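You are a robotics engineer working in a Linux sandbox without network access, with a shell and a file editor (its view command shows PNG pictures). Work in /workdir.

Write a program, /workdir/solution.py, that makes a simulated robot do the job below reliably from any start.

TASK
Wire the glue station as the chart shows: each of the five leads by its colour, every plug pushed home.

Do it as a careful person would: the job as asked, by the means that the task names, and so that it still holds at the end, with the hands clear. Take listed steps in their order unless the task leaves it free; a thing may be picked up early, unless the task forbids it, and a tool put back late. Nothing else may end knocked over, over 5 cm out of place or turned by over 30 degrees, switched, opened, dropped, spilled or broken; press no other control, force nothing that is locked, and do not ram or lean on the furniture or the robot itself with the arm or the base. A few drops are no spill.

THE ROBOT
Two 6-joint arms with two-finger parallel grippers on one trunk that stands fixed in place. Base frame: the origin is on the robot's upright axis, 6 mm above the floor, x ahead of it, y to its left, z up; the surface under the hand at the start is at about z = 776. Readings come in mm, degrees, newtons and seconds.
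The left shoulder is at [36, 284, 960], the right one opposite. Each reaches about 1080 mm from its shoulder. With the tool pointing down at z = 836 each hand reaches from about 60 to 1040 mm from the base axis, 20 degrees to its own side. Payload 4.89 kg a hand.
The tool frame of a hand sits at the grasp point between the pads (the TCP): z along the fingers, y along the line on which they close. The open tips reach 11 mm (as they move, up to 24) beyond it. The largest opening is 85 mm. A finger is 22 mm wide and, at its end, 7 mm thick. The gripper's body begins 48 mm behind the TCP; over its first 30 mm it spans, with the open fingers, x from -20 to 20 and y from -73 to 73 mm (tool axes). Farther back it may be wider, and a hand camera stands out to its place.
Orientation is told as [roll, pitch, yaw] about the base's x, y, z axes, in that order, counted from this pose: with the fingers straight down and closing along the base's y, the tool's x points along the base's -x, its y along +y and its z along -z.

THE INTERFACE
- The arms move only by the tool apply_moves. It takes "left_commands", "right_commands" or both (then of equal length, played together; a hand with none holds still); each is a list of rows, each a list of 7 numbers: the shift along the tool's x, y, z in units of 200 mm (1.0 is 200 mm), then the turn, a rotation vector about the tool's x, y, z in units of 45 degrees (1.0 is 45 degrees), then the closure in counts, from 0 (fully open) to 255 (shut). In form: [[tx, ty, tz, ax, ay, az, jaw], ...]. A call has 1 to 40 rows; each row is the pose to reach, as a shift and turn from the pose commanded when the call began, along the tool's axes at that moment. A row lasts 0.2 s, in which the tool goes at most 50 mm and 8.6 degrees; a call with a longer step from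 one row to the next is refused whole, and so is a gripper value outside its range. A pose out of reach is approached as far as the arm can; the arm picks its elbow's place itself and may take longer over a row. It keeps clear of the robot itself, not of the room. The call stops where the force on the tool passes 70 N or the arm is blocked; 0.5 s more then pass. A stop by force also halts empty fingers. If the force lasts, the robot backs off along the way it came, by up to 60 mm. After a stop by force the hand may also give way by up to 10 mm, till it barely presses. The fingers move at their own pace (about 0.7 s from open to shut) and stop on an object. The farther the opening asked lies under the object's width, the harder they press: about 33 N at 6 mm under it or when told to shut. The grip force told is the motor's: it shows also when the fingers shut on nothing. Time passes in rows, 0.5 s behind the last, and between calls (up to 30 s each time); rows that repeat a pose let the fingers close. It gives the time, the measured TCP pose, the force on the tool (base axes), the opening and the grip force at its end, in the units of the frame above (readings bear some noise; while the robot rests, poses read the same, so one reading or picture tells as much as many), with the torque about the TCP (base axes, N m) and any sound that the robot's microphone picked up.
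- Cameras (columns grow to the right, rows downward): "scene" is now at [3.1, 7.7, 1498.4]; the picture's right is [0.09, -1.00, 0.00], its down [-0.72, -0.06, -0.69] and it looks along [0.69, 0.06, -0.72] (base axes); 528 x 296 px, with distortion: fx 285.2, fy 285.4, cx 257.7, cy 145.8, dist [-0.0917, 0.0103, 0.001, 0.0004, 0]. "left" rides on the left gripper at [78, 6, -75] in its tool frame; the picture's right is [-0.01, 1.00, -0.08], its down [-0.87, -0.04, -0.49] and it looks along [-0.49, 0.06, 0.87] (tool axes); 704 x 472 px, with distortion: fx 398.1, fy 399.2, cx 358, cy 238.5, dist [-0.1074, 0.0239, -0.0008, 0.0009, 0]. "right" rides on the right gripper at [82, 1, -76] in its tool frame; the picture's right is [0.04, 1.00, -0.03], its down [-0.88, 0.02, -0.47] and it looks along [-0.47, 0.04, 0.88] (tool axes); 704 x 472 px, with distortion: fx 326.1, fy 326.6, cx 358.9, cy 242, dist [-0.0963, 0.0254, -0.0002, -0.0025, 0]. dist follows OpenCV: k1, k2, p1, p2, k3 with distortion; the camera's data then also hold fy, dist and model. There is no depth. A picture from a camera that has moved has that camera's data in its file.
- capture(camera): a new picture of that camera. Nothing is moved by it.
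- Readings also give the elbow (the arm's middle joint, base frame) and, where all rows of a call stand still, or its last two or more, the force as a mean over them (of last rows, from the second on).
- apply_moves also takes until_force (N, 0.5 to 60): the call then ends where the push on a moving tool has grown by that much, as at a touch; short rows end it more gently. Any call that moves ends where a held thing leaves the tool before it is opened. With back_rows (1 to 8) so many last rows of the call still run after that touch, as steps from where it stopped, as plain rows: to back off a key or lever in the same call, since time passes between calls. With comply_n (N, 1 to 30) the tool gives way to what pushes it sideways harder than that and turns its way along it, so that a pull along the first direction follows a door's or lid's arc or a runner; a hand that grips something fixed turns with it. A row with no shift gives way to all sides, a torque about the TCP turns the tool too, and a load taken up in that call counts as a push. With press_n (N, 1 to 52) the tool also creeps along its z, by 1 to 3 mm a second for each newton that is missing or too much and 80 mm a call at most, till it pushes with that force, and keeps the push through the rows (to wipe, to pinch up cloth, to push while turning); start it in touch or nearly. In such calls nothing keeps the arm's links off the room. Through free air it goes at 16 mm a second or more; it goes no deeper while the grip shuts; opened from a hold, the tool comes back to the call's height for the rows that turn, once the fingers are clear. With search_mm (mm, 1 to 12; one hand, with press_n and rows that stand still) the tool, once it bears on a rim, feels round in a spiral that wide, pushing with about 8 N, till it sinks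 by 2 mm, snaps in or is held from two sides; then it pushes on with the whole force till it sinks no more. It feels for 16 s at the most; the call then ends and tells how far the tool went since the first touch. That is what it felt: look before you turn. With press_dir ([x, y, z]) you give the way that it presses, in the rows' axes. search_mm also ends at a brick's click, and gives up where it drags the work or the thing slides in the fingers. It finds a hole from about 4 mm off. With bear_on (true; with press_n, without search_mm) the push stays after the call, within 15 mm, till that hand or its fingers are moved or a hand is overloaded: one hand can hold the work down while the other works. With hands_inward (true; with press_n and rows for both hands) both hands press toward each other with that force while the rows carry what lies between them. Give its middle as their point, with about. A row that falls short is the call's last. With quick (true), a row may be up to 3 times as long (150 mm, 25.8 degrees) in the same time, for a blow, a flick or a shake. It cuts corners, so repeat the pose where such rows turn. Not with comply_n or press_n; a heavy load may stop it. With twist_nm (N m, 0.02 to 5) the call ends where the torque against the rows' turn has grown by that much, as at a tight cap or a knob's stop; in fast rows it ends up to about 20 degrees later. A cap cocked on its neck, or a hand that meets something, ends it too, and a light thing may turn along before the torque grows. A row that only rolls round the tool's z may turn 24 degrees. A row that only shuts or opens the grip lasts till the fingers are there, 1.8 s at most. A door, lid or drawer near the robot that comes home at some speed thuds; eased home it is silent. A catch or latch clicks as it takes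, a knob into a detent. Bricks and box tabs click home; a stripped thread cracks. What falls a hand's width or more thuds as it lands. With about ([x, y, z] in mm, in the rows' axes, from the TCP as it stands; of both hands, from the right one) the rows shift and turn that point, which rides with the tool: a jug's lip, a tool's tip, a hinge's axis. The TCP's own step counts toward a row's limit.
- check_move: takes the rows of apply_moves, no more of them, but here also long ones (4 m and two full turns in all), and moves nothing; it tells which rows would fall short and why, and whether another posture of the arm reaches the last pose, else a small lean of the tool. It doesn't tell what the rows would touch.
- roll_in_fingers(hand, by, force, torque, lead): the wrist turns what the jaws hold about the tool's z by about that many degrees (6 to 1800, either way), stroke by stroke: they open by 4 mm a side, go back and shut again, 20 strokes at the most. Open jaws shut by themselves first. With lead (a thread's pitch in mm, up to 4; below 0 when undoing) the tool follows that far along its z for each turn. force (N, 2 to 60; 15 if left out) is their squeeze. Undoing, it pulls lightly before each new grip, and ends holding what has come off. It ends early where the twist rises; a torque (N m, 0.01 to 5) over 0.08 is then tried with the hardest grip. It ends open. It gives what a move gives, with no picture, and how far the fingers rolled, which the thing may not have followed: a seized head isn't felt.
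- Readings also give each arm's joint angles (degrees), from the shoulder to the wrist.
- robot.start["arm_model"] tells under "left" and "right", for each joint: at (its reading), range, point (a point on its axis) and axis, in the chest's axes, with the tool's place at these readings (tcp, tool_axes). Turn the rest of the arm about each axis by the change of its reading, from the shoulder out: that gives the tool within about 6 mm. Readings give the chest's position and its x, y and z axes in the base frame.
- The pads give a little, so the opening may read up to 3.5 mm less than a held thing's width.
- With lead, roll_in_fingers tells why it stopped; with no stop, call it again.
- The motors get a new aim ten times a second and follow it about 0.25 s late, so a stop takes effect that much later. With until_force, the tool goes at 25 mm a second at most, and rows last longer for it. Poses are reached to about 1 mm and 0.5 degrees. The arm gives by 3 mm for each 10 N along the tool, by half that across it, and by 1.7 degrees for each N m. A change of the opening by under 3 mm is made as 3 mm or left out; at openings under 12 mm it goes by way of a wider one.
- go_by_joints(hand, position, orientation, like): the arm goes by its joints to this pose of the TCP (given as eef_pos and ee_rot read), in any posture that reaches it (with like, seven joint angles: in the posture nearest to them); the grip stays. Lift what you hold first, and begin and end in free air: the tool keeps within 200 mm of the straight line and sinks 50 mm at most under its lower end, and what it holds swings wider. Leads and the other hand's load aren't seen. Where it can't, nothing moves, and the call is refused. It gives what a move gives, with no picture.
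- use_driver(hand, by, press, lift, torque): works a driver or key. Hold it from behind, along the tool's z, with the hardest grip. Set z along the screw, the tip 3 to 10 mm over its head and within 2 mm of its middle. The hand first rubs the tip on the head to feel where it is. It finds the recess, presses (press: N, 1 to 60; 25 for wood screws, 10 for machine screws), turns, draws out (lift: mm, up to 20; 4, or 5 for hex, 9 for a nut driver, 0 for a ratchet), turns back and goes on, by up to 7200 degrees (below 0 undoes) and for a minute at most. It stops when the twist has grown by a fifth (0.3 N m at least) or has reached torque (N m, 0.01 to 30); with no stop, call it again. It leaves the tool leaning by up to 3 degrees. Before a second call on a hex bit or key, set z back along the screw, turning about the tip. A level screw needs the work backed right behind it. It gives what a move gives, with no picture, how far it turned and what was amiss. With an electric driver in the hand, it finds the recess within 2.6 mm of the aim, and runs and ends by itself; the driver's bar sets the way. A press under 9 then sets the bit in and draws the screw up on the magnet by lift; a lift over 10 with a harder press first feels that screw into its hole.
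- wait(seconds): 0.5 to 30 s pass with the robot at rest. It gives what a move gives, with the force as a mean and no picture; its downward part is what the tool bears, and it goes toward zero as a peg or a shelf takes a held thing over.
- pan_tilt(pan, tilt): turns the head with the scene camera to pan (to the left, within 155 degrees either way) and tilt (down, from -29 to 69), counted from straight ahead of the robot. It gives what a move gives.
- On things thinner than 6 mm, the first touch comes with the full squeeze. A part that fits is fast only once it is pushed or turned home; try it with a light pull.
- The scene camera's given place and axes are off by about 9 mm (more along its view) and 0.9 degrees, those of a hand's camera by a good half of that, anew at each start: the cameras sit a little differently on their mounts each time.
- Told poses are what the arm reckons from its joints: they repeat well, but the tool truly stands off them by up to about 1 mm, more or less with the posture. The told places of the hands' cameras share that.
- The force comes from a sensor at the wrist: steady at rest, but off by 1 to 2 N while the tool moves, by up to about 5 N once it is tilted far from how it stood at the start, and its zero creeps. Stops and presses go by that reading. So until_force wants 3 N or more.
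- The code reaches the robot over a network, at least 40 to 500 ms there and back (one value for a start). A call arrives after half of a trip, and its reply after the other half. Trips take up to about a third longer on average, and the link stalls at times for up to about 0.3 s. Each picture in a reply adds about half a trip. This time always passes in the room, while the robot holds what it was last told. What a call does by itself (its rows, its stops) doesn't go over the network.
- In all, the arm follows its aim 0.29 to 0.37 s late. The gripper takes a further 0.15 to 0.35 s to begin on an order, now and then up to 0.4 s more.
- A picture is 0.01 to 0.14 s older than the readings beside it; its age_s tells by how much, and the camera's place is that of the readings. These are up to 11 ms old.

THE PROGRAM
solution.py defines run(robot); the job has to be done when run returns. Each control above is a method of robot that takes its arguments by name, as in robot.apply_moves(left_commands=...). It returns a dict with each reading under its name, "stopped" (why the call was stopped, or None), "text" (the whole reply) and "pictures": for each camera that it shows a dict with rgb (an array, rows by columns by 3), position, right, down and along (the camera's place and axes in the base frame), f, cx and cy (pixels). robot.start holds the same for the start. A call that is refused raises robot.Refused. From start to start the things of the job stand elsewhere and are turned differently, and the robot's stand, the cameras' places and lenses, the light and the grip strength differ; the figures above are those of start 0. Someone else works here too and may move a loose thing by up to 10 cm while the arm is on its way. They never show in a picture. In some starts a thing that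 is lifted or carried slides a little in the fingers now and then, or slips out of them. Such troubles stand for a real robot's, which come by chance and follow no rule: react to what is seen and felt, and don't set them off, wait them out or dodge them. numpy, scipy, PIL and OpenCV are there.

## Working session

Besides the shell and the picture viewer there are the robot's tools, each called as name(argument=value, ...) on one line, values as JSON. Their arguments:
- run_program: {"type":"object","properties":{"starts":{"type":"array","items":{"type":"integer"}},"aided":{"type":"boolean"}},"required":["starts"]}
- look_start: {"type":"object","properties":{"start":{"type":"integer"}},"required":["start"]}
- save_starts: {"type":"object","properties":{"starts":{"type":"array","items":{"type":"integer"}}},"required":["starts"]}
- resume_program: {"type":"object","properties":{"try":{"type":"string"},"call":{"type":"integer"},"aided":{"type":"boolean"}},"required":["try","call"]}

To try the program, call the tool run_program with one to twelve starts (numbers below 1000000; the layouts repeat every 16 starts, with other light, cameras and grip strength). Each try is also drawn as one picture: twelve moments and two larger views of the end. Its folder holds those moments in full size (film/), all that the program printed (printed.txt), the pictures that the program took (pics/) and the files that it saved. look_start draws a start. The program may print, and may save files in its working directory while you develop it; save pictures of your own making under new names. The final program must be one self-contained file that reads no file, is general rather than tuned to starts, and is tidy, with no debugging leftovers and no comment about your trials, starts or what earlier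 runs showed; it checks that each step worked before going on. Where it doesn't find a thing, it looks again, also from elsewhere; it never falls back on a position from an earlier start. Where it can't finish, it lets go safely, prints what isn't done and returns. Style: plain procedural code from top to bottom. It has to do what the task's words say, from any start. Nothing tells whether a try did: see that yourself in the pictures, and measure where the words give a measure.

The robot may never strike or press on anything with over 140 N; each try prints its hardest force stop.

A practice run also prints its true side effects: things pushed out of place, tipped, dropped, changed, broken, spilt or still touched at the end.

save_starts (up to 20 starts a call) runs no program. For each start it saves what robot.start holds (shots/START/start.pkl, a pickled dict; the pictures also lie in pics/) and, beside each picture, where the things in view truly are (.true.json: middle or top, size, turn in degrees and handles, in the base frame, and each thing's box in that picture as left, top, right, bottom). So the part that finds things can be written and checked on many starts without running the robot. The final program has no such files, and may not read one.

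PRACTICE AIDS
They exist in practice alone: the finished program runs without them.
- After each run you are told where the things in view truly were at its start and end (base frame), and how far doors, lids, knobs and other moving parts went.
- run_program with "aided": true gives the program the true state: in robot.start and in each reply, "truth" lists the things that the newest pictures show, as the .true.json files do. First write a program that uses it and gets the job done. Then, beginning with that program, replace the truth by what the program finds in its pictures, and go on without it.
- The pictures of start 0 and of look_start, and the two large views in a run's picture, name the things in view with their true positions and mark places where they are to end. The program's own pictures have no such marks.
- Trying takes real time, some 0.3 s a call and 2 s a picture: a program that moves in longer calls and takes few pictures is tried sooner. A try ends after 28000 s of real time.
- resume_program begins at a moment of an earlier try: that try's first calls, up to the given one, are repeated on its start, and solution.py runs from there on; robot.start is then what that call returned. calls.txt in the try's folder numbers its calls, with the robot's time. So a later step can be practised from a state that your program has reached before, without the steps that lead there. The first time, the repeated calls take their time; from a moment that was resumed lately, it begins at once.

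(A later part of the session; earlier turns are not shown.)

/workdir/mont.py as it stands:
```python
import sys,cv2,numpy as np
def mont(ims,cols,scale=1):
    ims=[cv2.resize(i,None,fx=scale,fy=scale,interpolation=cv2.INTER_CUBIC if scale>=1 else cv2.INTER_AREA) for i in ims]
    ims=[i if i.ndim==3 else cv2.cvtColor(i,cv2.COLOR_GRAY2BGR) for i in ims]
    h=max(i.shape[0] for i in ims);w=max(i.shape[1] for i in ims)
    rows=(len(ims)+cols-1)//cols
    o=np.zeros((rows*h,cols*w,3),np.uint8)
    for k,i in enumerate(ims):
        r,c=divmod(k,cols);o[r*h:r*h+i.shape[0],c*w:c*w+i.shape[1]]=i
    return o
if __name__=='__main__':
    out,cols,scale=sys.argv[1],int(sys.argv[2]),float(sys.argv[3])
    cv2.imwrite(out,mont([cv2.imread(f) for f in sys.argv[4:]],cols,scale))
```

View /workdir/v/a.png

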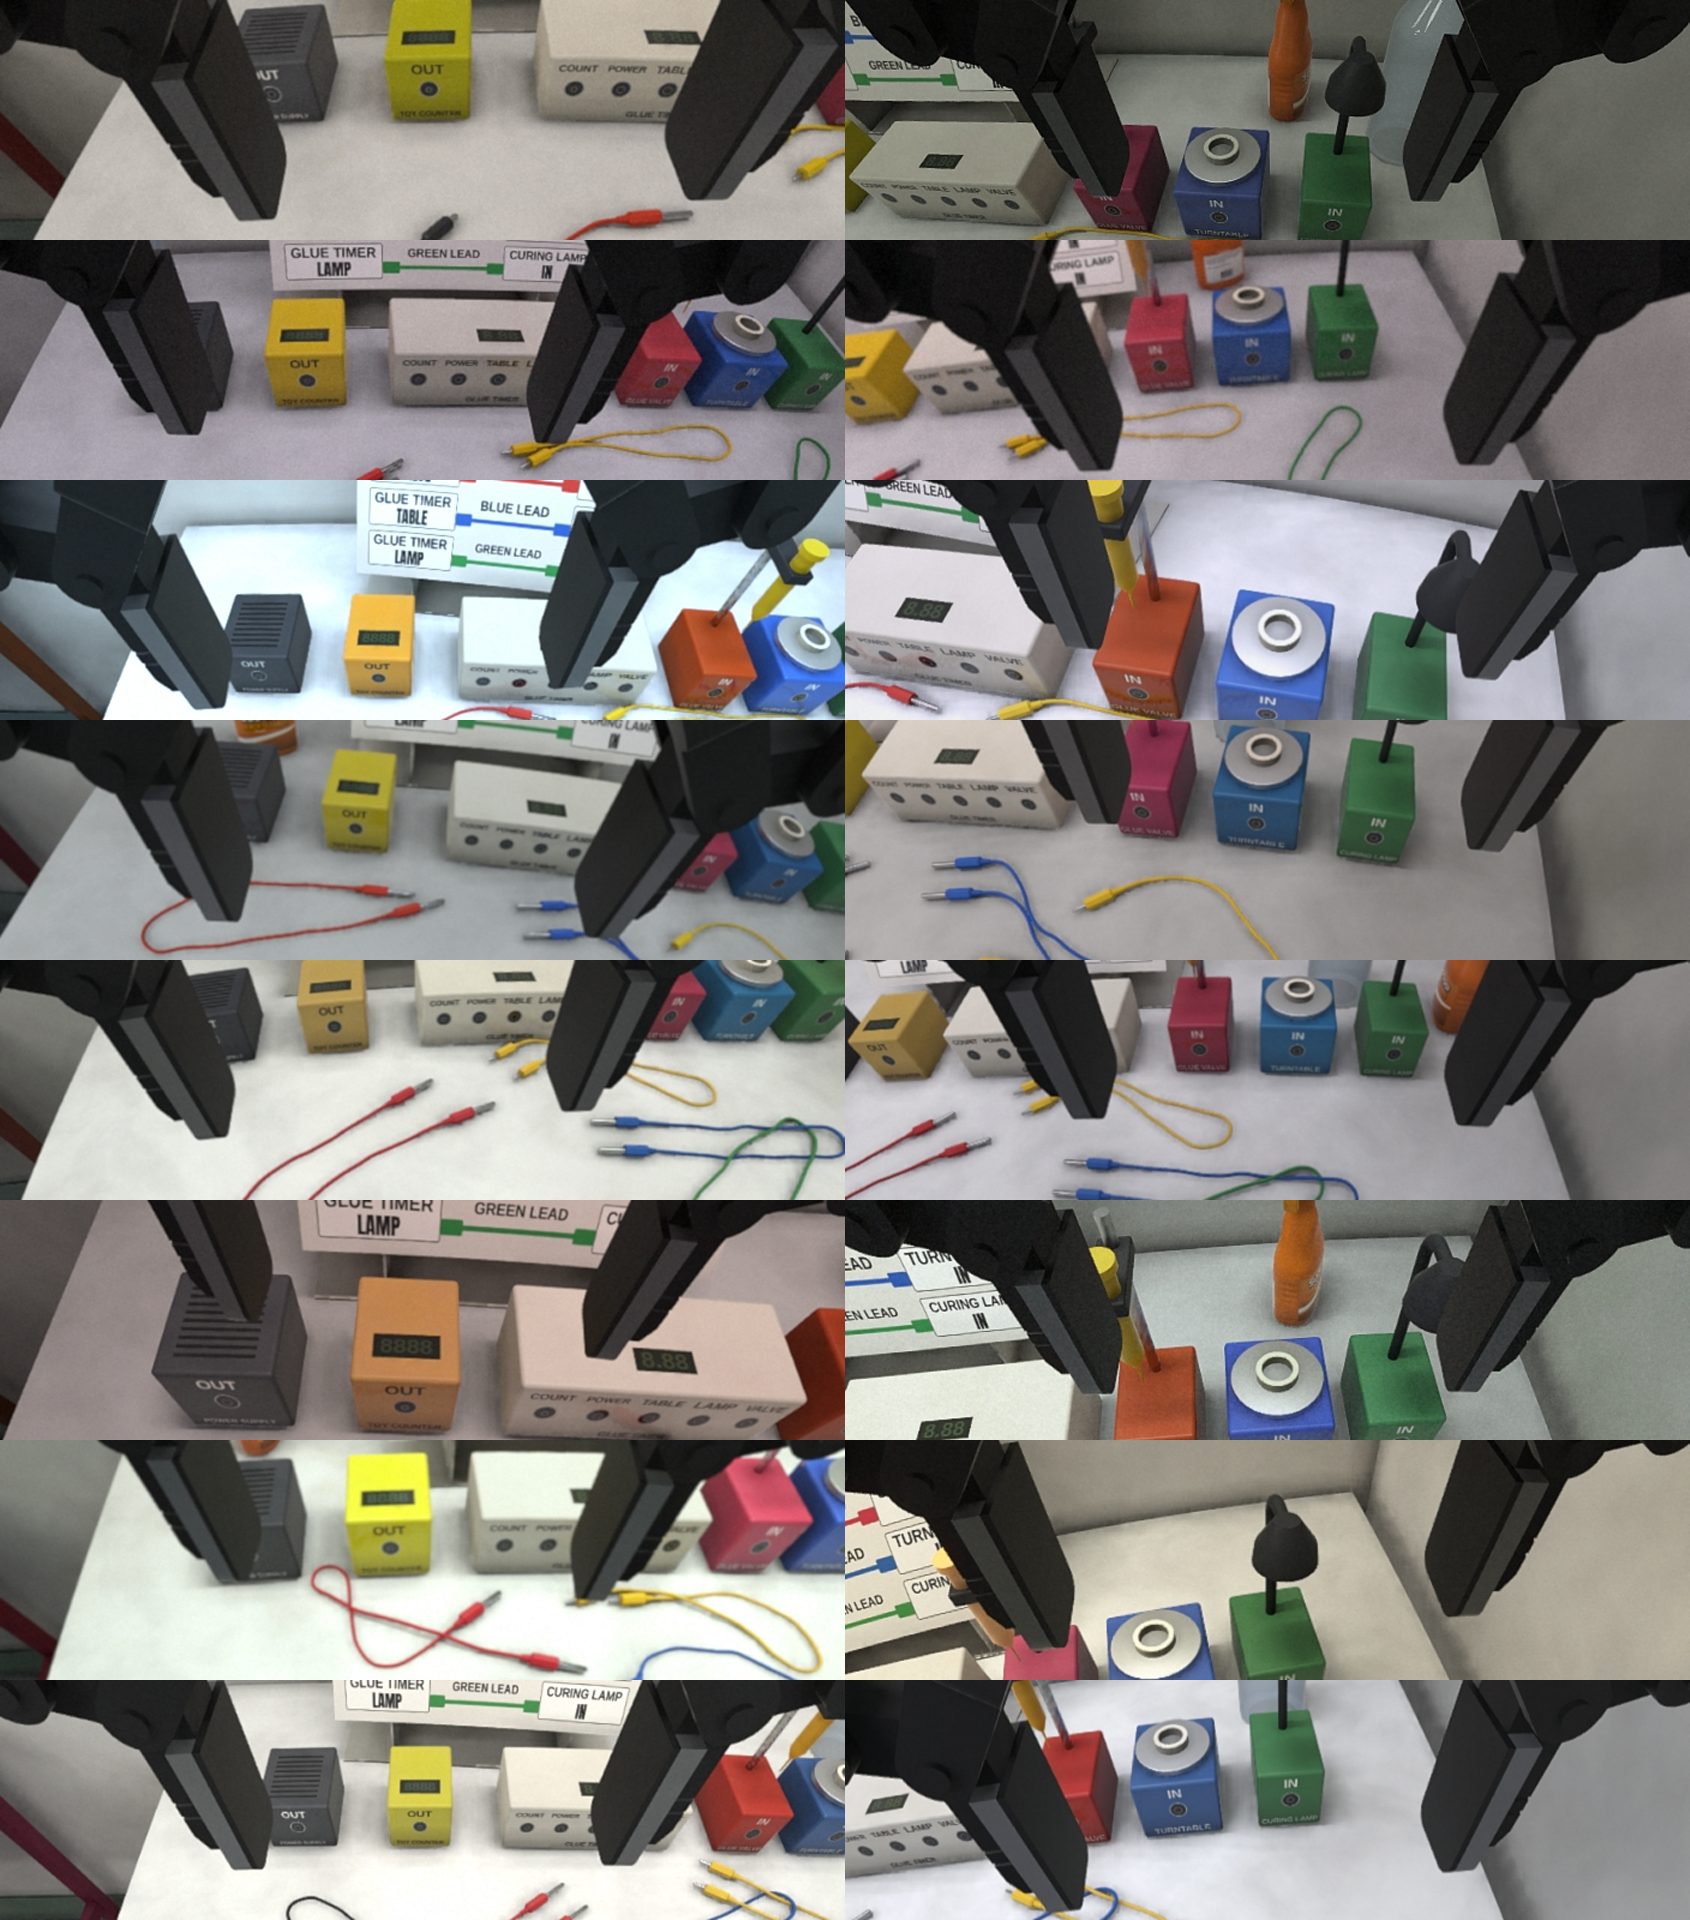

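View /workdir/v/b.png

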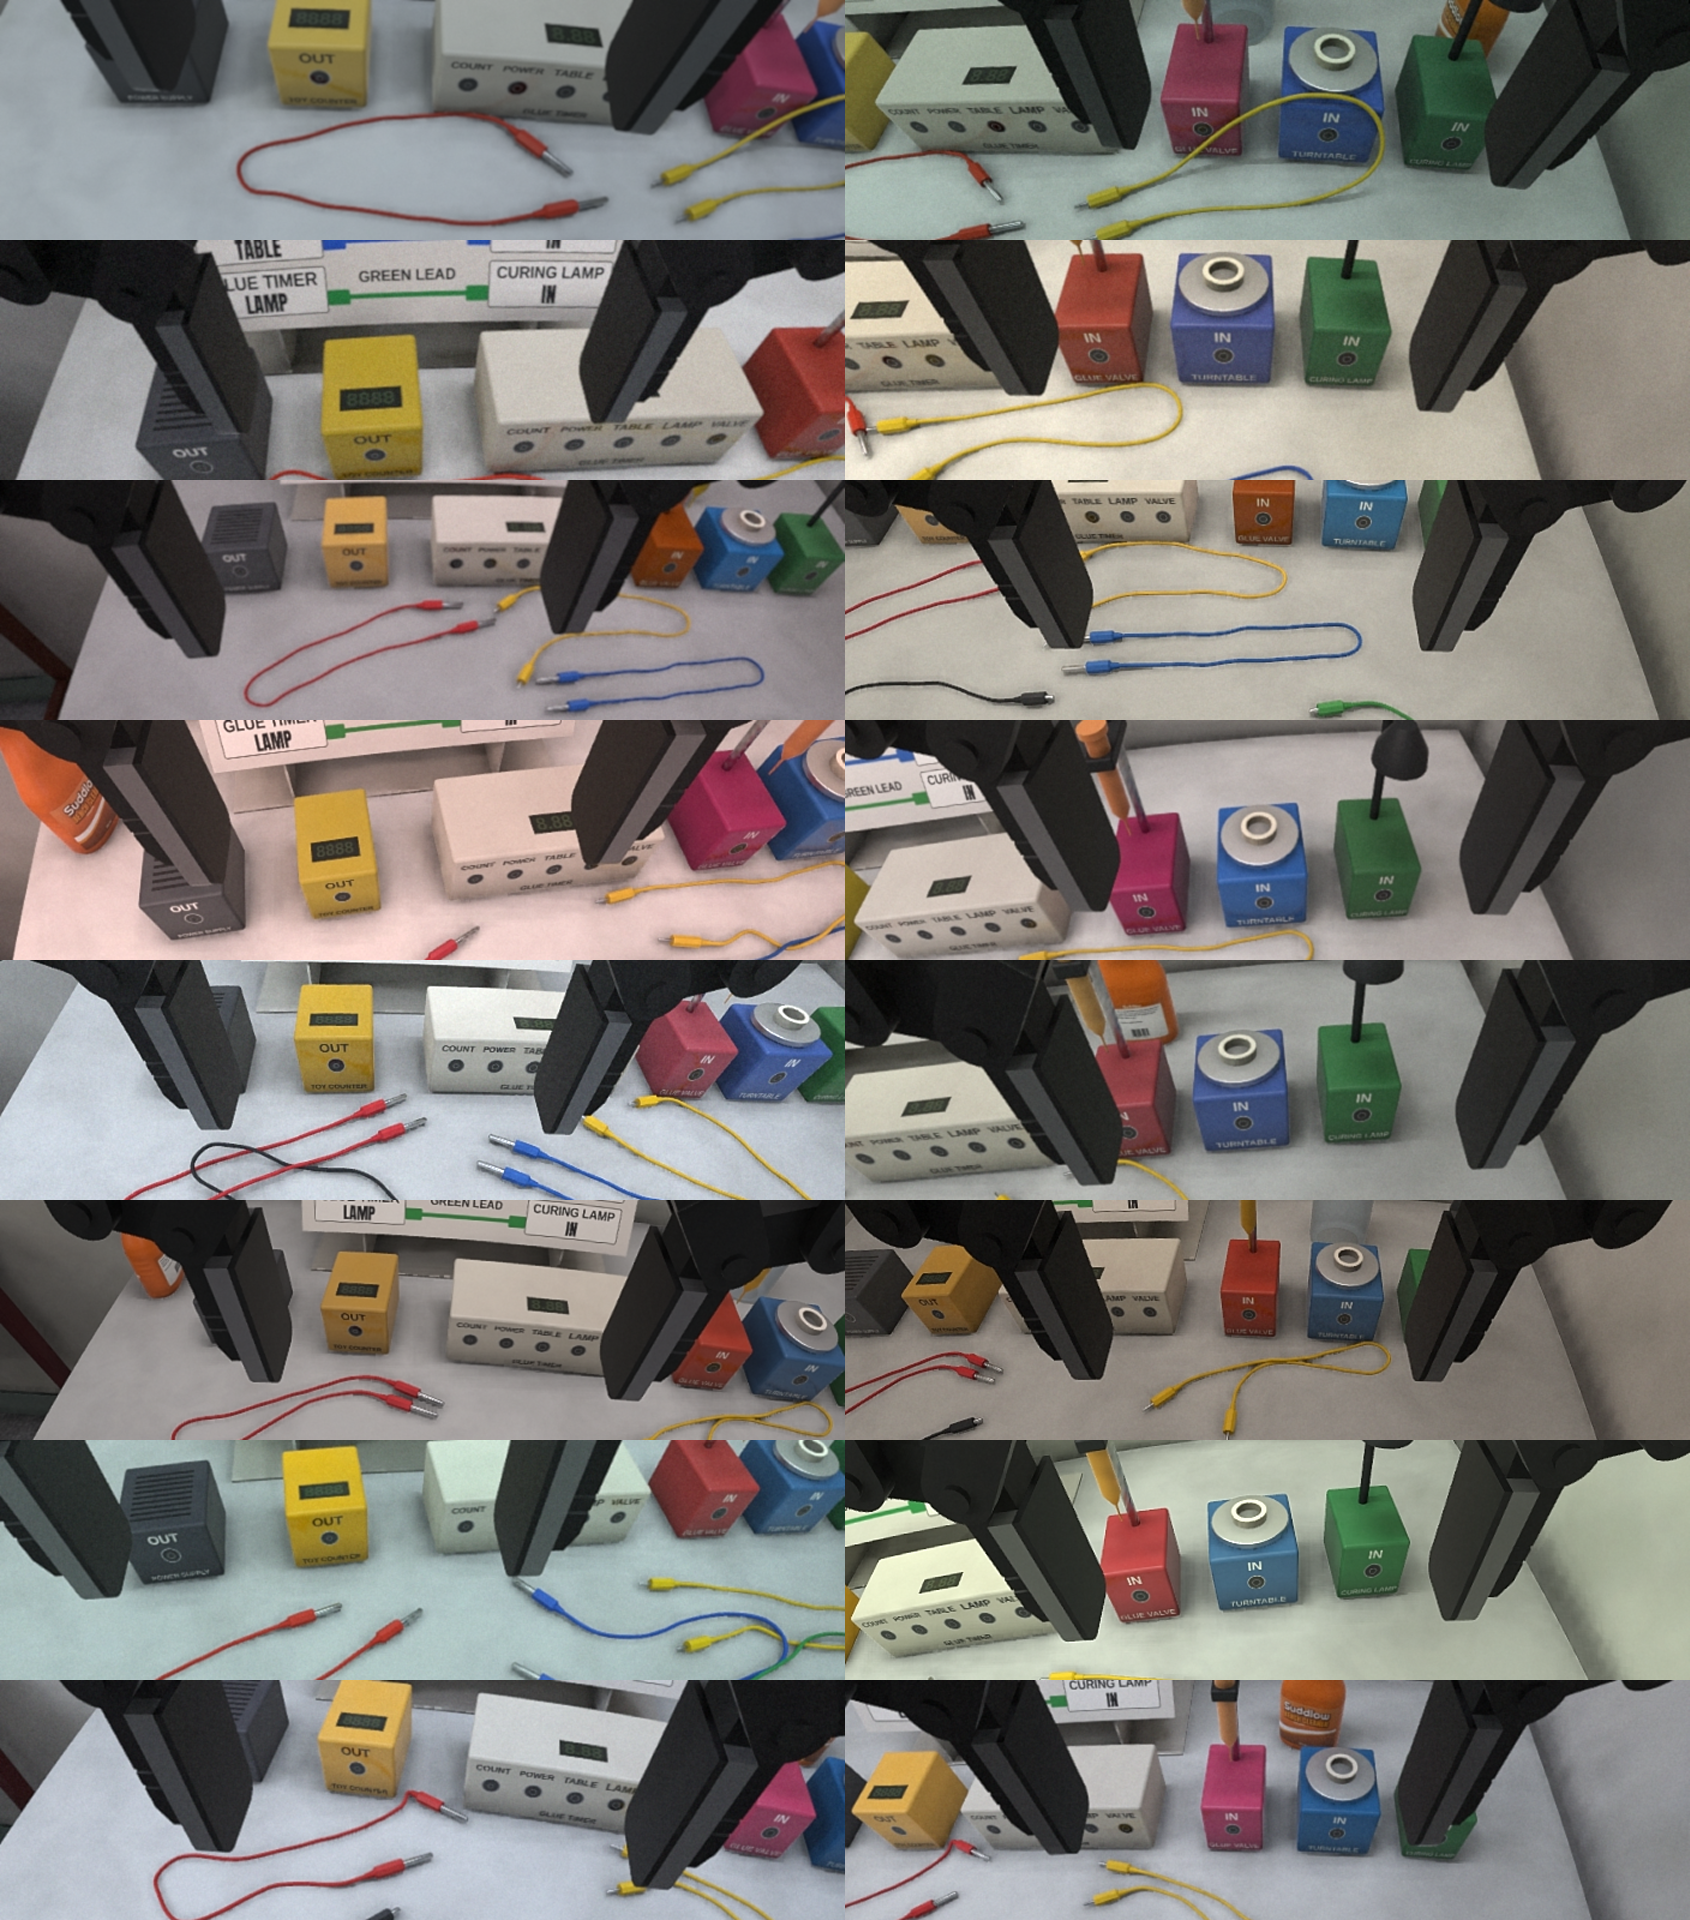

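```bash
cd /workdir; mkdir -p dev
cat > dev/base0.py <<'E'
import time, pickle
import numpy as np, cv2
from scipy.spatial.transform import Rotation as Rot
DOWN=np.diag([-1.,1.,-1.])
S={}
LOG=[]
def note(r):
    S.update({k:v for k,v in r.items() if k not in('pictures','text')}); return r
def pose(h):
    return np.array(S[h+'_eef_pos'],float),Rot.from_euler('xyz',S[h+'_ee_rot'],degrees=True).as_matrix()@DOWN
def ori(yaw,tilt,roll=0):
    return Rot.from_euler('ZXY',[yaw,roll,-tilt],degrees=True).as_matrix()@DOWN
def rows(h,way,jaw,step=45,turn=8):
    p0,R0=pose(h);p,R=p0,R0;out=[]
    for q,Q in way:
        q=np.array(q,float)
        rv=Rot.from_matrix(R.T@Q).as_rotvec()
        n=int(max(1,np.ceil(np.linalg.norm(q-p)/step),np.ceil(np.degrees(np.linalg.norm(rv))/turn)))
        for i in range(1,n+1):
            pi=p+(q-p)*i/n;Ri=R@Rot.from_rotvec(rv*i/n).as_matrix()
            out.append([*(R0.T@(pi-p0)/200),*(Rot.from_matrix(R0.T@Ri).as_rotvec(degrees=True)/45),jaw])
        p,R=q,Q
    return [[float(x) for x in r] for r in out]
def go(robot,h,way,jaw,step=45,hold=0,**kw):
    r=rows(h,way,jaw,step);r+=[r[-1]]*hold
    t=time.time();t0=S['time_s']
    a=note(robot.apply_moves(**{h+'_commands':r},**kw))
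    print(f"go {h} n={len(r)} real {time.time()-t:.1f} sim {a['time_s']-t0:.1f}",np.round(way[-1][0],1),a[h+'_eef_pos'],a[h+'_ee_rot'],'F',a[h+'_contact_force'],'T',a[h+'_torque'],'op',a[h+'_opening'],a[h+'_grip_force'],a['stopped'],list(a.get('pictures',{})),{k:v for k,v in a.items() if k not in S0 and k!='truth'})
    return a
S0=set()
def snap(robot,c,tag=''):
    t=time.time()
    a=note(robot.capture(camera=c));p=a['pictures'][c]
    LOG.append(dict(tag=tag,cam=c,pic=p,S=dict(S)))
    print('snap',len(LOG)-1,c,tag,f'{time.time()-t:.1f}')
    return p
def begin(robot):
    note(robot.start);S0.update(robot.start)
def end():
    pickle.dump(LOG,open('log.pkl','wb'))
E
cat dev/base0.py - > solution.py <<'E'
def run(robot):
    begin(robot)
    try:
        a=go(robot,'left',[((620,100,900),ori(0,30))],0);print(a['text'])
        snap(robot,'left')
        go(robot,'left',[((740,30,850),ori(0,30))],0);snap(robot,'left')
        go(robot,'left',[((760,260,850),ori(0,30))],0);snap(robot,'left')
        go(robot,'right',[((720,-300,860),ori(0,30))],0);snap(robot,'right')
        go(robot,'left',[((560,130,860),ori(0,0))],0);snap(robot,'left')
        go(robot,'right',[((560,-300,900),ori(0,30)),((560,-60,880),ori(90,40))],0);snap(robot,'right')
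        for j in (100,180,215,255):
            go(robot,'left',[((560,130,860),ori(0,0))],j,hold=2)
            if j>100: snap(robot,'left')
        go(robot,'left',[((560,130,860),ori(90,0))],190);snap(robot,'right');snap(robot,'left')
        go(robot,'left',[((560,110,825),ori(0,0))],255)
        a=go(robot,'left',[((560,110,780),ori(0,0))],255,step=4,until_force=4);print(a['text'])
        print(note(robot.wait(seconds=0.5))['text'])
        snap(robot,'right')
        go(robot,'left',[((560,110,900),ori(0,0))],255)
        print(robot.check_move(left_commands=[[-2,0,0,0,0,0,0],[-2.5,0,0,0,0,0,0]]))
    finally:
        end()
E
```

```text
(no output)
```

run_program(starts=[0], aided=true)

```text
start 0: the program ran to its end; ended at 30 s after 28 calls; force stops 0; side effects: none; picture: runs/002_start0/film.png
truly, at the start (base frame, mm): black lead middle [601.0, 361.0, 779.0]; black plug middle [627.0, 226.0, 783.0], turned -30.0 degrees; black plug middle [694.0, 217.0, 782.0], turned 70.0 degrees; yellow lead middle [779.0, -284.0, 779.0]; yellow plug middle [750.0, -138.0, 782.0], turned 44.0 degrees; yellow plug middle [787.0, -118.0, 782.0], turned 26.0 degrees; red lead middle [604.0, 164.0, 779.0]; red plug middle [638.0, -11.0, 782.0], turned 7.0 degrees; red plug middle [700.0, 28.0, 782.0], turned -19.0 degrees; blue lead middle [615.0, -285.0, 779.0]; blue plug middle [610.0, -107.0, 782.0], turned -156.0 degrees; blue plug middle [644.0, -133.0, 782.0], turned -60.0 degrees; green lead middle [520.0, -127.0, 779.0]; green plug middle [498.0, 34.0, 782.0], turned 152.0 degrees; green plug middle [537.0, 24.0, 782.0], turned -32.0 degrees; bench cleaner bottle trigger middle [1002.0, -412.0, 966.0], turned to -0.0 degrees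 (shut 0.0, open 20.0)
truly, at the end (base frame, mm): black lead middle [601.0, 361.0, 779.0]; black plug middle [627.0, 226.0, 783.0], turned -30.0 degrees; black plug middle [694.0, 217.0, 782.0], turned 70.0 degrees; red lead middle [604.0, 164.0, 779.0]; red plug middle [638.0, -11.0, 782.0], turned 7.0 degrees; red plug middle [700.0, 28.0, 782.0], turned -19.0 degrees; blue lead middle [615.0, -285.0, 779.0]; blue plug middle [610.0, -107.0, 782.0], turned -156.0 degrees; blue plug middle [644.0, -133.0, 782.0], turned -60.0 degrees; green lead middle [520.0, -127.0, 779.0]; green plug middle [498.0, 34.0, 782.0], turned 152.0 degrees; green plug middle [537.0, 24.0, 782.0], turned -32.0 degrees
truly, parts that move: bench cleaner bottle trigger turns from 0 (shut) to 20 (open) degrees: -0 at the start, -0 to -0 on the way, -0 at the end
ft hand would fall short': 'row 1, 2 (row 1: joint 3 at its end (1 is at the shoulder); short by 47.0 mm and 0.0 degrees; no clear posture reaches the last pose from here)', 'truth': [{'name': 'black lead', 'centre': [601.0, 361.0, 779.0], 'corners': [[679.0, 233.0, 782.0], [569.0, 479.0, 778.0], [545.0, 468.0, 778.0], [635.0, 247.0, 783.0]], 'top_z': 783.0}, {'name': 'black plug', 'centre': [627.0, 226.0, 783.0], 'size': [13.0, 13.0, 48.0], 'yaw': -30.0, 'tilt': 89, 'foot_top_z': [775.0, 790.0]}, {'name': 'black plug', 'centre': [694.0, 217.0, 782.0], 'size': [13.0, 13.0, 48.0], 'yaw': 70.0, 'tilt': 90, 'foot_top_z': [776.0, 789.0]}, {'name': 'yellow lead', 'centre': [779.0, -284.0, 779.0], 'corners': [[784.0, -404.0, 778.0], [799.0, -139.0, 782.0], [761.0, -159.0, 782.0], [750.0, -402.0, 778.0]], 'top_z': 782.0}, {'name': 'yellow plug', 'centre': [750.0, -138.0, 782.0], 'size': [13.0, 13.0, 52.0], 'yaw': 44.0, 'tilt': 90,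 'foot_top_z': [776.0, 789.0]}, {'name': 'yellow plug', 'centre': [787.0, -118.0, 782.0], 'size': [13.0, 13.0, 52.0], 'yaw': 26.0, 'tilt': 90, 'foot_top_z': [776.0, 789.0]}, {'name': 'red lead', 'centre': [604.0, 164.0, 779.0], 'corners': [[698.0, 60.0, 782.0], [558.0, 281.0, 778.0], [530.0, 263.0, 778.0], [627.0, 20.0, 782.0]], 'top_z': 782.0}, {'name': 'red plug', 'centre': [638.0, -11.0, 782.0], 'size': [13.0, 13.0, 69.0], 'yaw': 7.0, 'tilt': 90, 'foot_top_z': [776.0, 789.0]}, {'name': 'red plug', 'centre': [700.0, 28.0, 782.0], 'size': [13.0, 13.0, 69.0], 'yaw': -19.0, 'tilt': 90, 'foot_top_z': [776.0, 789.0]}, {'name': 'blue lead', 'centre': [615.0, -285.0, 779.0], 'corners': [[650.0, -165.0, 782.0], [618.0, -139.0, 782.0], [550.0, -394.0, 778.0], [580.0, -404.0, 778.0]], 'top_z': 782.0}, {'name': 'blue plug', 'centre': [610.0, -107.0, 782.0], 'size': [13.0, 13.0, 69.0], 'yaw': -156.0, 'tilt': 90, 'foot_top_z': [776.0, 789.0]}, {'name': 'blue plug', 'centre': [644.0, -133.0, 782.0], 'size': [13.0, 13.0, 69.0], 'yaw': -60.0, 'tilt': 90, 'foot_top_z': [776.0, 789.0]}, {'name': 'green lead', 'centre': [520.0, -127.0, 779.0], 'corners': [[559.0, -248.0, 778.0], [528.0, 5.0, 782.0], [495.0, 12.0, 782.0], [526.0, -248.0, 778.0]], 'top_z': 782.0}, {'name': 'green plug', 'centre': [498.0, 34.0, 782.0], 'size': [13.0, 13.0, 48.0], 'yaw': 152.0, 'tilt': 90, 'foot_top_z': [776.0, 789.0]}, {'name': 'green plug', 'centre': [537.0, 24.0, 782.0], 'size': [13.0, 13.0, 48.0], 'yaw': -32.0, 'tilt': 90, 'foot_top_z': [776.0, 789.0]}], 'pictures': {}}
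```

```bash
cd /workdir; ls runs runs/002_start0 runs/002_start0/pics; cut -c1-330 runs/002_start0/printed.txt; head -5 runs/002_start0/calls.txt | cut -c1-200
```

```text
runs:
002_start0

runs/002_start0:
calls.txt
film
film.png
log.pkl
pics
printed.txt
solution.py

runs/002_start0/pics:
000_left.json
000_left.png
000_right.json
000_right.png
000_scene.json
000_scene.png
002_left.json
002_left.png
004_left.json
004_left.png
007_left.json
007_left.png
009_right.json
009_right.png
011_left.json
011_left.png
014_right.json
014_right.png
017_left.json
017_left.png
019_left.json
019_left.png
022_left.json
022_left.png
024_right.json
024_right.png
025_left.json
025_left.png
030_right.json
030_right.png
go left n=5 real 0.9 sim 1.7 [620 100 900] [619.4, 99.9, 900.4] [0.0, -29.8, 0.1] F [0.7, -0.7, 0.1] T [0.1, 0.09, 0.06] op 85.2 0.1 None [] {"left joints allow a turn about the tool's z of": [190.0, -150.0]}
time_s: 1.7
left_eef_pos: [619.4, 99.9, 900.4]
left_ee_rot: [0.0, -29.8, 0.1]
left_contact_force: [0.7, -0.7, 0.1]
left_torque: [0.1, 0.09, 0.06]
left_opening: 85.2
left_grip_force: 0.1
left_joint angles: [21.9, 23.6, 0.0, 113.2, 164.8, 100.8, 19.3]
left_elbow: [216.0, 350.0, 1349.0]
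right_eef_pos: [623.1, -402.4, 1076.6]
right_ee_rot: [0.0, -0.1, -0.1]
right_contact_force: [-0.6, -0.9, -0.1]
right_torque: [0.14, -0.09, 0.02]
right_opening: 85.2
right_grip_force: 0.0
right_joint angles: [-11.9, 8.1, 0.0, 91.0, 99.2, 90.0, -11.9]
right_elbow: [119.9, -426.0, 1381.1]
left joints allow a turn about the tool's z of: [190.0, -150.0]
chest position: [-0.1, -0.1, 960.0]
chest axes: [[1.0, 0.0, 0.0], [0.0, 1.0, 0.0001], [0.0, -0.0001, 1.0]]
head pan, tilt: [5.0, 46.0]
snap 0 left  0.8
go left n=4 real 0.9 sim 1.7 [740  30 850] [740.2, 30.3, 849.9] [-0.2, -30.0, 0.0] F [1.0, -0.1, -0.5] T [0.04, 0.07, 0.03] op 85.2 0.1 None [] {"left joints allow a turn about the tool's z of": [190.0, -150.0]}
snap 1 left  0.6
go left n=6 real 1.0 sim 2.0 [760 260 850] [760.1, 259.7, 850.7] [0.0, -30.2, -0.3] F [0.7, -1.6, -0.9] T [0.21, 0.01, 0.14] op 85.2 0.1 None [] {"left joints allow a turn about the tool's z of": [170.0, -170.0]}
snap 2 left  0.7
go right n=6 real 1.1 sim 2.1 [ 720 -300  860] [720.2, -300.1, 860.3] [0.0, -29.8, -0.2] F [-0.6, 1.0, -1.1] T [-0.12, -0.14, -0.09] op 85.2 0.0 None [] {"right joints allow a turn about the tool's z of": [170.0, -170.0]}
snap 3 right  0.6
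go left n=6 real 1.0 sim 2.0 [560 130 860] [560.0, 129.1, 860.1] [0.2, -0.1, 0.1] F [1.0, 0.6, 0.2] T [-0.09, 0.17, 0.01] op 85.2 0.0 None [] {"left joints allow a turn about the tool's z of": [190.0, -150.0]}
snap 4 left  0.6
go right n=16 real 2.0 sim 3.9 [560 -60 880] [559.1, -60.3, 879.8] [0.0, -39.7, 90.1] F [1.2, -2.9, -0.6] T [0.37, 0.13, 0.12] op 85.2 0.0 None [] {"right joints allow a turn about the tool's z of": [250.0, -90.0]}
snap 5 right  2.0
go left n=3 real 0.7 sim 1.4 [560 130 860] [560.4, 130.3, 860.3] [0.1, 0.1, 0.1] F [0.1, 0.0, -0.3] T [0.01, 0.03, -0.03] op 52.4 0.1 None [] {'left_mean force': [0.15, 0.35, -0.16], 'right_mean force': [1.26, -2.81, -0.75], "left joints allow a turn about the tool's z of": [190.0, -150.0]}
go left n=3 real 0.7 sim 1.3 [560 130 860] [559.4, 130.0, 859.9] [-0.4, 0.0, 0.1] F [0.0, -0.3, 0.2] T [0.05, -0.02, -0.02] op 25.2 0.0 None [] {'left_mean force': [0.18, -0.04, 0.34], 'right_mean force': [1.24, -2.81, -0.78], "left joints allow a turn about the tool's z of": [190.0, -150.0]}
snap 6 left  0.6
go left n=3 real 0.7 sim 1.3 [560 130 860] [560.3, 129.9, 859.8] [0.1, 0.1, -0.4] F [0.2, 0.3, 0.7] T [-0.04, 0.03, 0.0] op 13.2 0.0 None [] {'left_mean force': [0.15, 0.13, 0.66], 'right_mean force': [1.27, -2.81, -0.73], "left joints allow a turn about the tool's z of": [190.0, -150.0]}
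snap 7 left  0.5
go left n=3 real 0.7 sim 1.4 [560 130 860] [560.2, 129.9, 859.8] [0.1, -0.4, 0.1] F [0.6, 0.1, 0.5] T [-0.02, 0.09, 0.0] op 0.0 24.1 None [] {'left_mean force': [0.41, -0.01, 0.47], 'right_mean force': [1.24, -2.8, -0.78], "left joints allow a turn about the tool's z of": [190.0, -150.0]}
snap 8 left  0.6
go left n=12 real 1.7 sim 3.2 [560 130 860] [559.9, 129.9, 859.7] [-0.1, -0.1, 90.1] F [0.4, 0.8, 0.3] T [-0.11, 0.05, 0.01] op 22.0 0.1 None [] {"left joints allow a turn about the tool's z of": [280.0, -60.0]}
snap 9 right  0.6
snap 10 left  0.5
go left n=12 real 1.7 sim 3.3 [560 110 825] [559.8, 110.1, 825.2] [0.0, 0.4, 0.0] F [0.7, 0.5, 0.8] T [-0.08, 0.09, 0.0] op 0.0 26.4 None [] {"left joints allow a turn about the tool's z of": [190.0, -150.0]}
go left n=12 real 1.5 sim 2.3 [560 110 780] [560.1, 110.1, 800.1] [0.0, -0.1, 0.1] F [0.2, -0.3, 1.5] T [0.01, 0.0, 0.0] op 0.0 26.5 stopped in row 9 (left hand): the force on the tool changed by as much as was asked; the commanded pose now lies on the row's line, as far along as the tool got [] {"left joints allow a turn about 
time_s: 27.6
left_eef_pos: [560.1, 110.1, 800.1]
left_ee_rot: [0.0, -0.1, 0.1]
left_contact_force: [0.2, -0.3, 1.5]
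left_torque: [0.01, 0.0, 0.0]
left_opening: 0.0
left_grip_force: 26.5
left_joint angles: [18.6, 29.2, 0.0, 108.2, 137.5, 90.0, 18.8]
left_elbow: [254.1, 347.0, 1331.0]
right_eef_pos: [559.2, -60.7, 879.9]
right_ee_rot: [0.0, -39.8, 90.0]
right_contact_force: [0.9, -3.1, 0.1]
right_torque: [0.31, 0.1, 0.11]
right_opening: 85.2
right_grip_force: 0.1
right_joint angles: [7.9, 23.1, 0.0, 116.1, 145.8, 50.7, -79.7]
right_elbow: [223.9, -389.9, 1350.9]
left joints allow a turn about the tool's z of: [190.0, -150.0]
chest position: [-0.1, -0.0, 960.0]
chest axes: [[1.0, 0.0, 0.0], [0.0, 1.0, 0.0], [0.0, 0.0, 1.0]]
head pan, tilt: [5.0, 46.0]
stopped in row 9 (left hand): the force on the tool changed by as much as was asked; the commanded pose now lies on the row's line, as far along as the tool got
time_s: 28.7
left_eef_pos: [560.0, 110.1, 800.1]
left_ee_rot: [0.0, -0.1, 0.1]
left_contact_force: [0.4, -0.3, 0.7]
left_mean force: [0.24, -0.4, 1.2]
left_torque: [0.03, 0.05, 0.01]
left_opening: 0.0
left_grip_force: 26.7
left_joint angles: [18.6, 29.2, 0.0, 108.3, 137.6, 90.0, 18.8]
left_elbow: [254.1, 347.0, 1331.0]
right_eef_pos: [559.2, -60.7, 879.9]
right_ee_rot: [0.0, -39.8, 90.0]
right_contact_force: [0.7, -2.8, 0.0]
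right_mean force: [0.97, -2.72, 0.1]
right_torque: [0.28, 0.08, 0.08]
right_opening: 85.2
right_grip_force: 0.0
right_joint angles: [7.9, 23.1, 0.0, 116.1, 145.8, 50.7, -79.7]
right_elbow: [223.9, -389.9, 1350.9]
chest position: [-0.1, -0.0, 960.0]
chest axes: [[1.0, 0.0, 0.0], [0.0, 1.0, 0.0], [0.0, 0.0, 1.0]]
head pan, tilt: [5.0, 46.0]
snap 11 right  0.7
go left n=3 real 0.8 sim 1.4 [560 110 900] [559.5, 110.4, 900.1] [0.0, -0.2, 0.1] F [0.3, 0.2, -0.1] T [-0.03, 0.04, -0.01] op 0.0 26.8 None [] {"left joints allow a turn about the tool's z of": [190.0, -150.0]}
{'stopped': None, 'text': 'left hand would fall short: row 1, 2 (row 1: joint 3 at its end (1 is at the shoulder); short by 47.0 mm and 0.0 degrees; no clear posture reaches the last pose from here)', 'left hand would fall short': 'row 1, 2 (row 1: joint 3 at its end (1 is at the shoulder); short by 47.0 mm and 0.0 degrees; no c
1 1.7 s apply_moves
2 1.8 s capture
3 3.4 s apply_moves
4 3.5 s capture
5 5.4 s apply_moves
```

```bash
cd /workdir; cat > showlog.py <<'E'
import sys,pickle,cv2,numpy as np
from mont import mont
run,cols,scale=sys.argv[1],int(sys.argv[2]),float(sys.argv[3])
L=pickle.load(open(f'runs/{run}/log.pkl','rb'))
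idx=[int(i) for i in sys.argv[4:]] or range(len(L))
ims=[]
for i in idx:
    e=L[i];im=e['pic']['rgb'][:,:,::-1]
    if e['cam']!='scene': im=im[::-1,::-1]
    im=np.ascontiguousarray(im)
    cv2.putText(im,f"{i} {e['cam']} {e['tag']}",(5,im.shape[0]-8),0,0.6,(255,0,255),2);ims.append(im)
cv2.imwrite('v/a.png',mont(ims,cols,scale))
E
python showlog.py 002_start0 3 0.92
```

```text
(no output)
```

View /workdir/v/a.png

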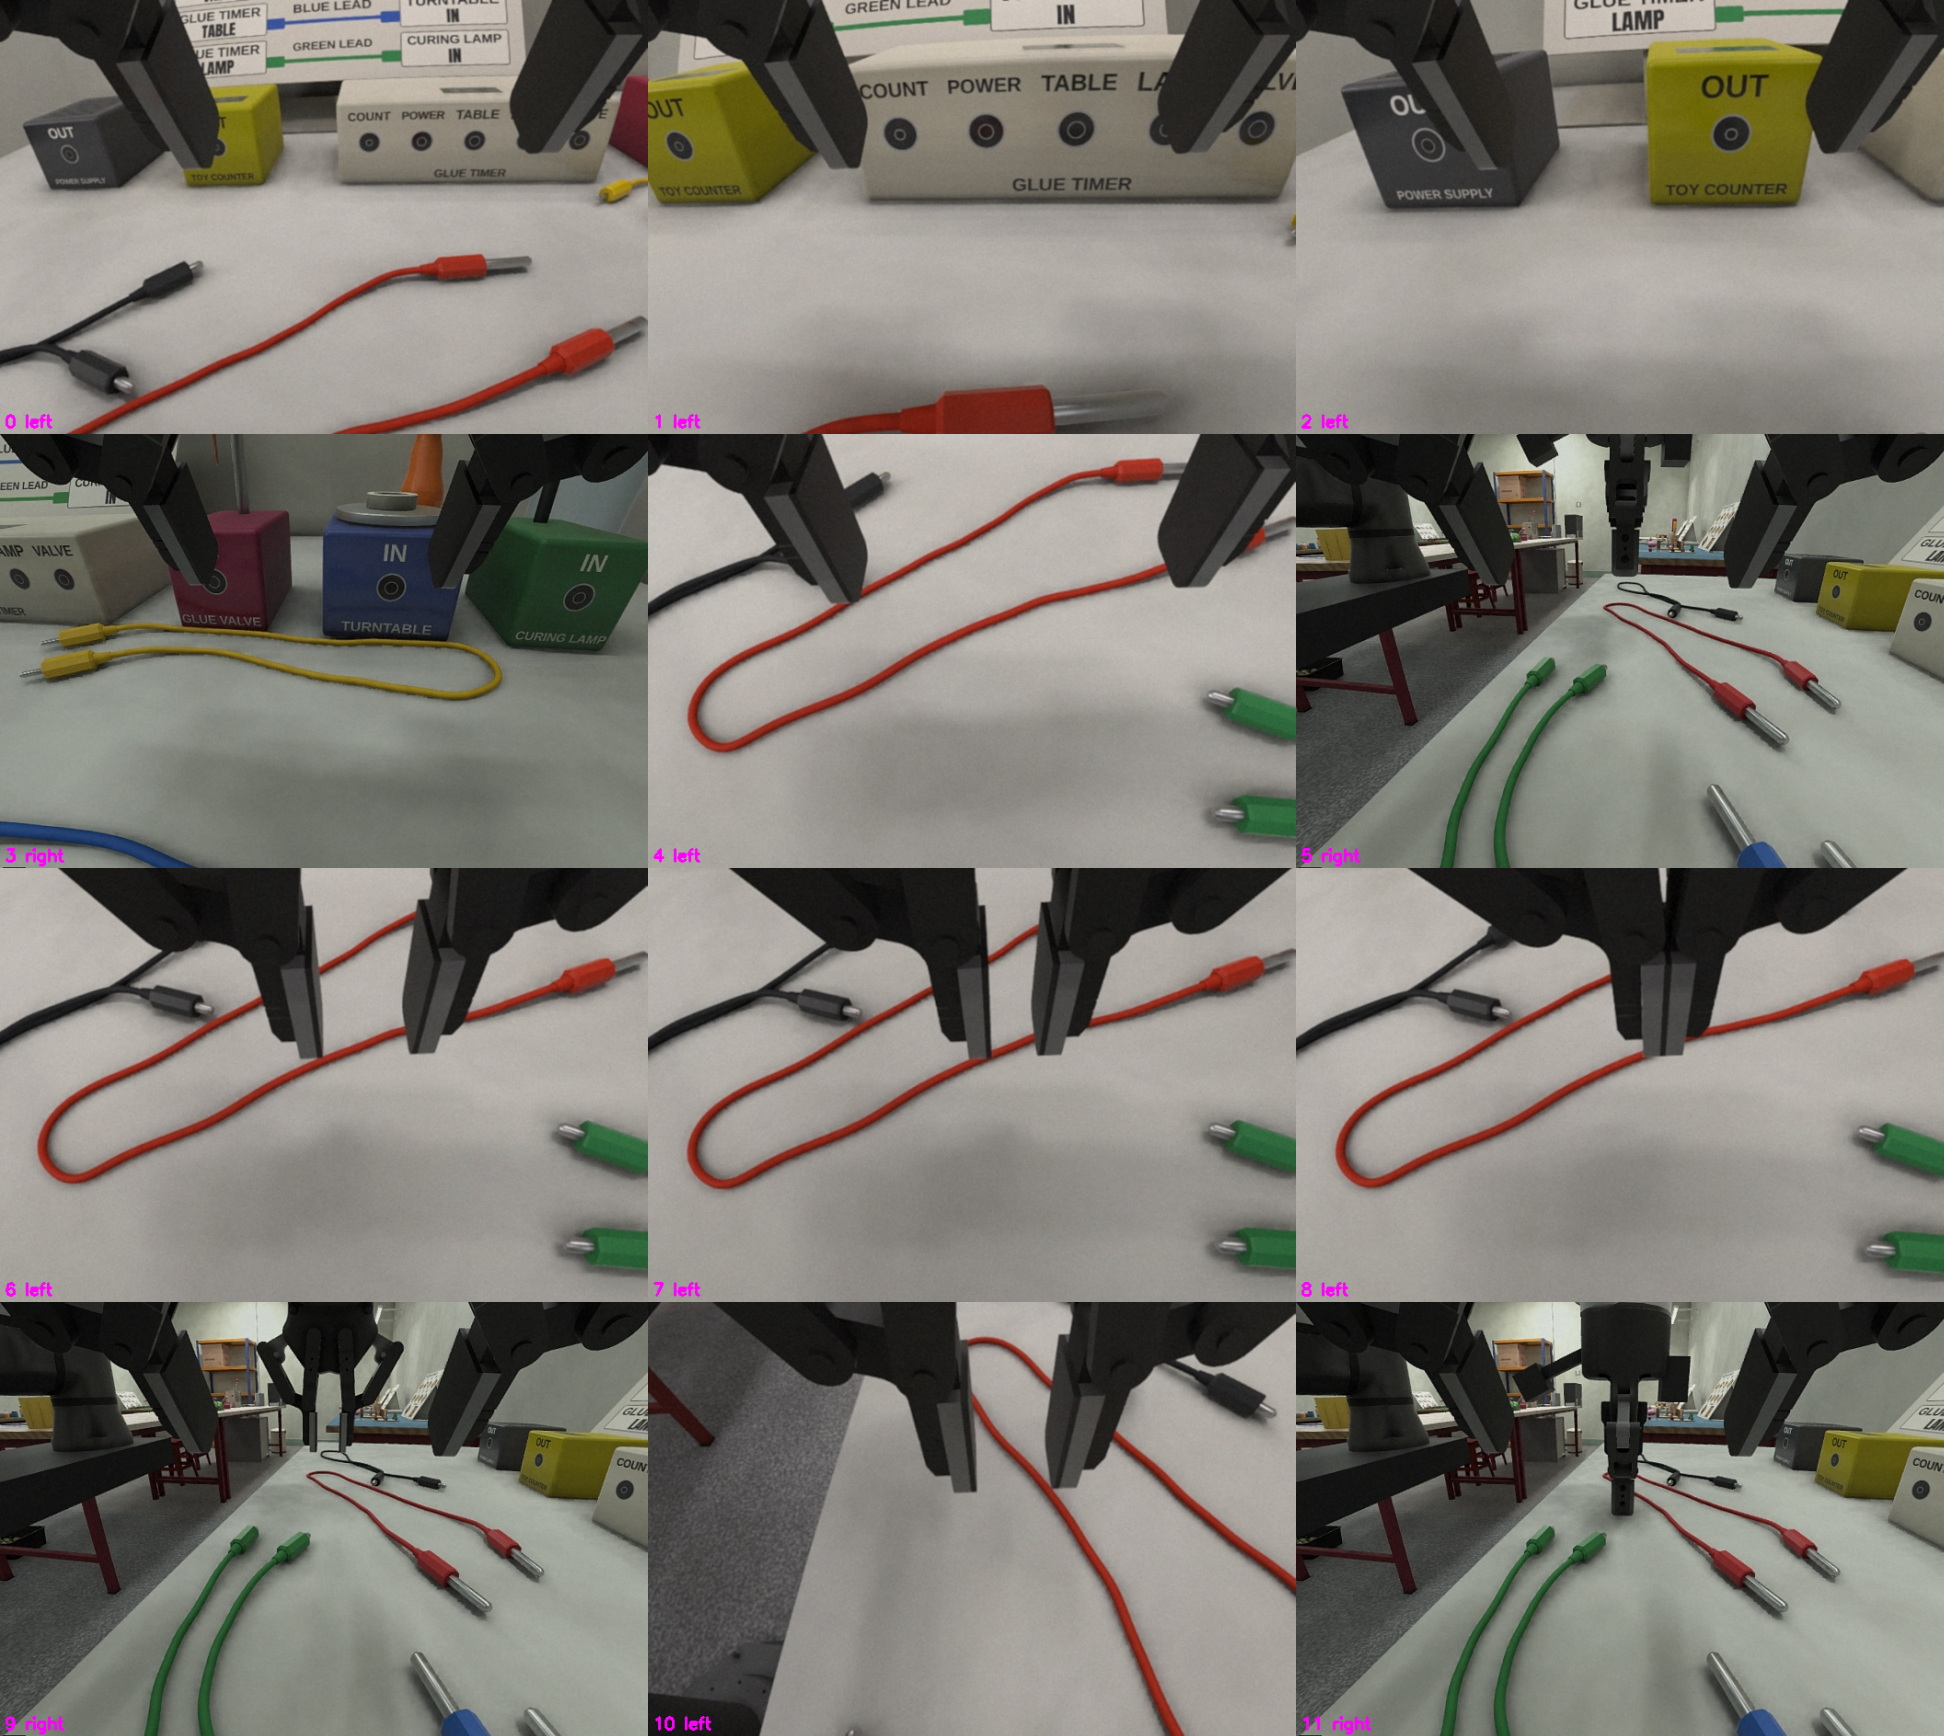

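```bash
cd /workdir
python - <<'E'
import pickle,cv2,numpy as np
from mont import mont
L=pickle.load(open('runs/002_start0/log.pkl','rb'))
def cr(i,x,y,w=110,h=90):
    im=L[i]['pic']['rgb'][::-1,::-1,::-1];return im[y-h//2:y+h//2,x-w//2:x+w//2]
ims=[cr(1,320,140,150),cr(2,140,155,150),cr(3,425,165,150),cr(3,620,175,150),cr(7,400,170,150),cr(8,400,170,150),cr(4,210,150,150),cr(5,200,130,150),cr(6,195,145,150),cr(3,80,235,150),cr(0,520,290,150),cr(5,490,300,150)]
cv2.imwrite('v/a.png',mont(ims,3,4))
E
```

```text
(no output)
```

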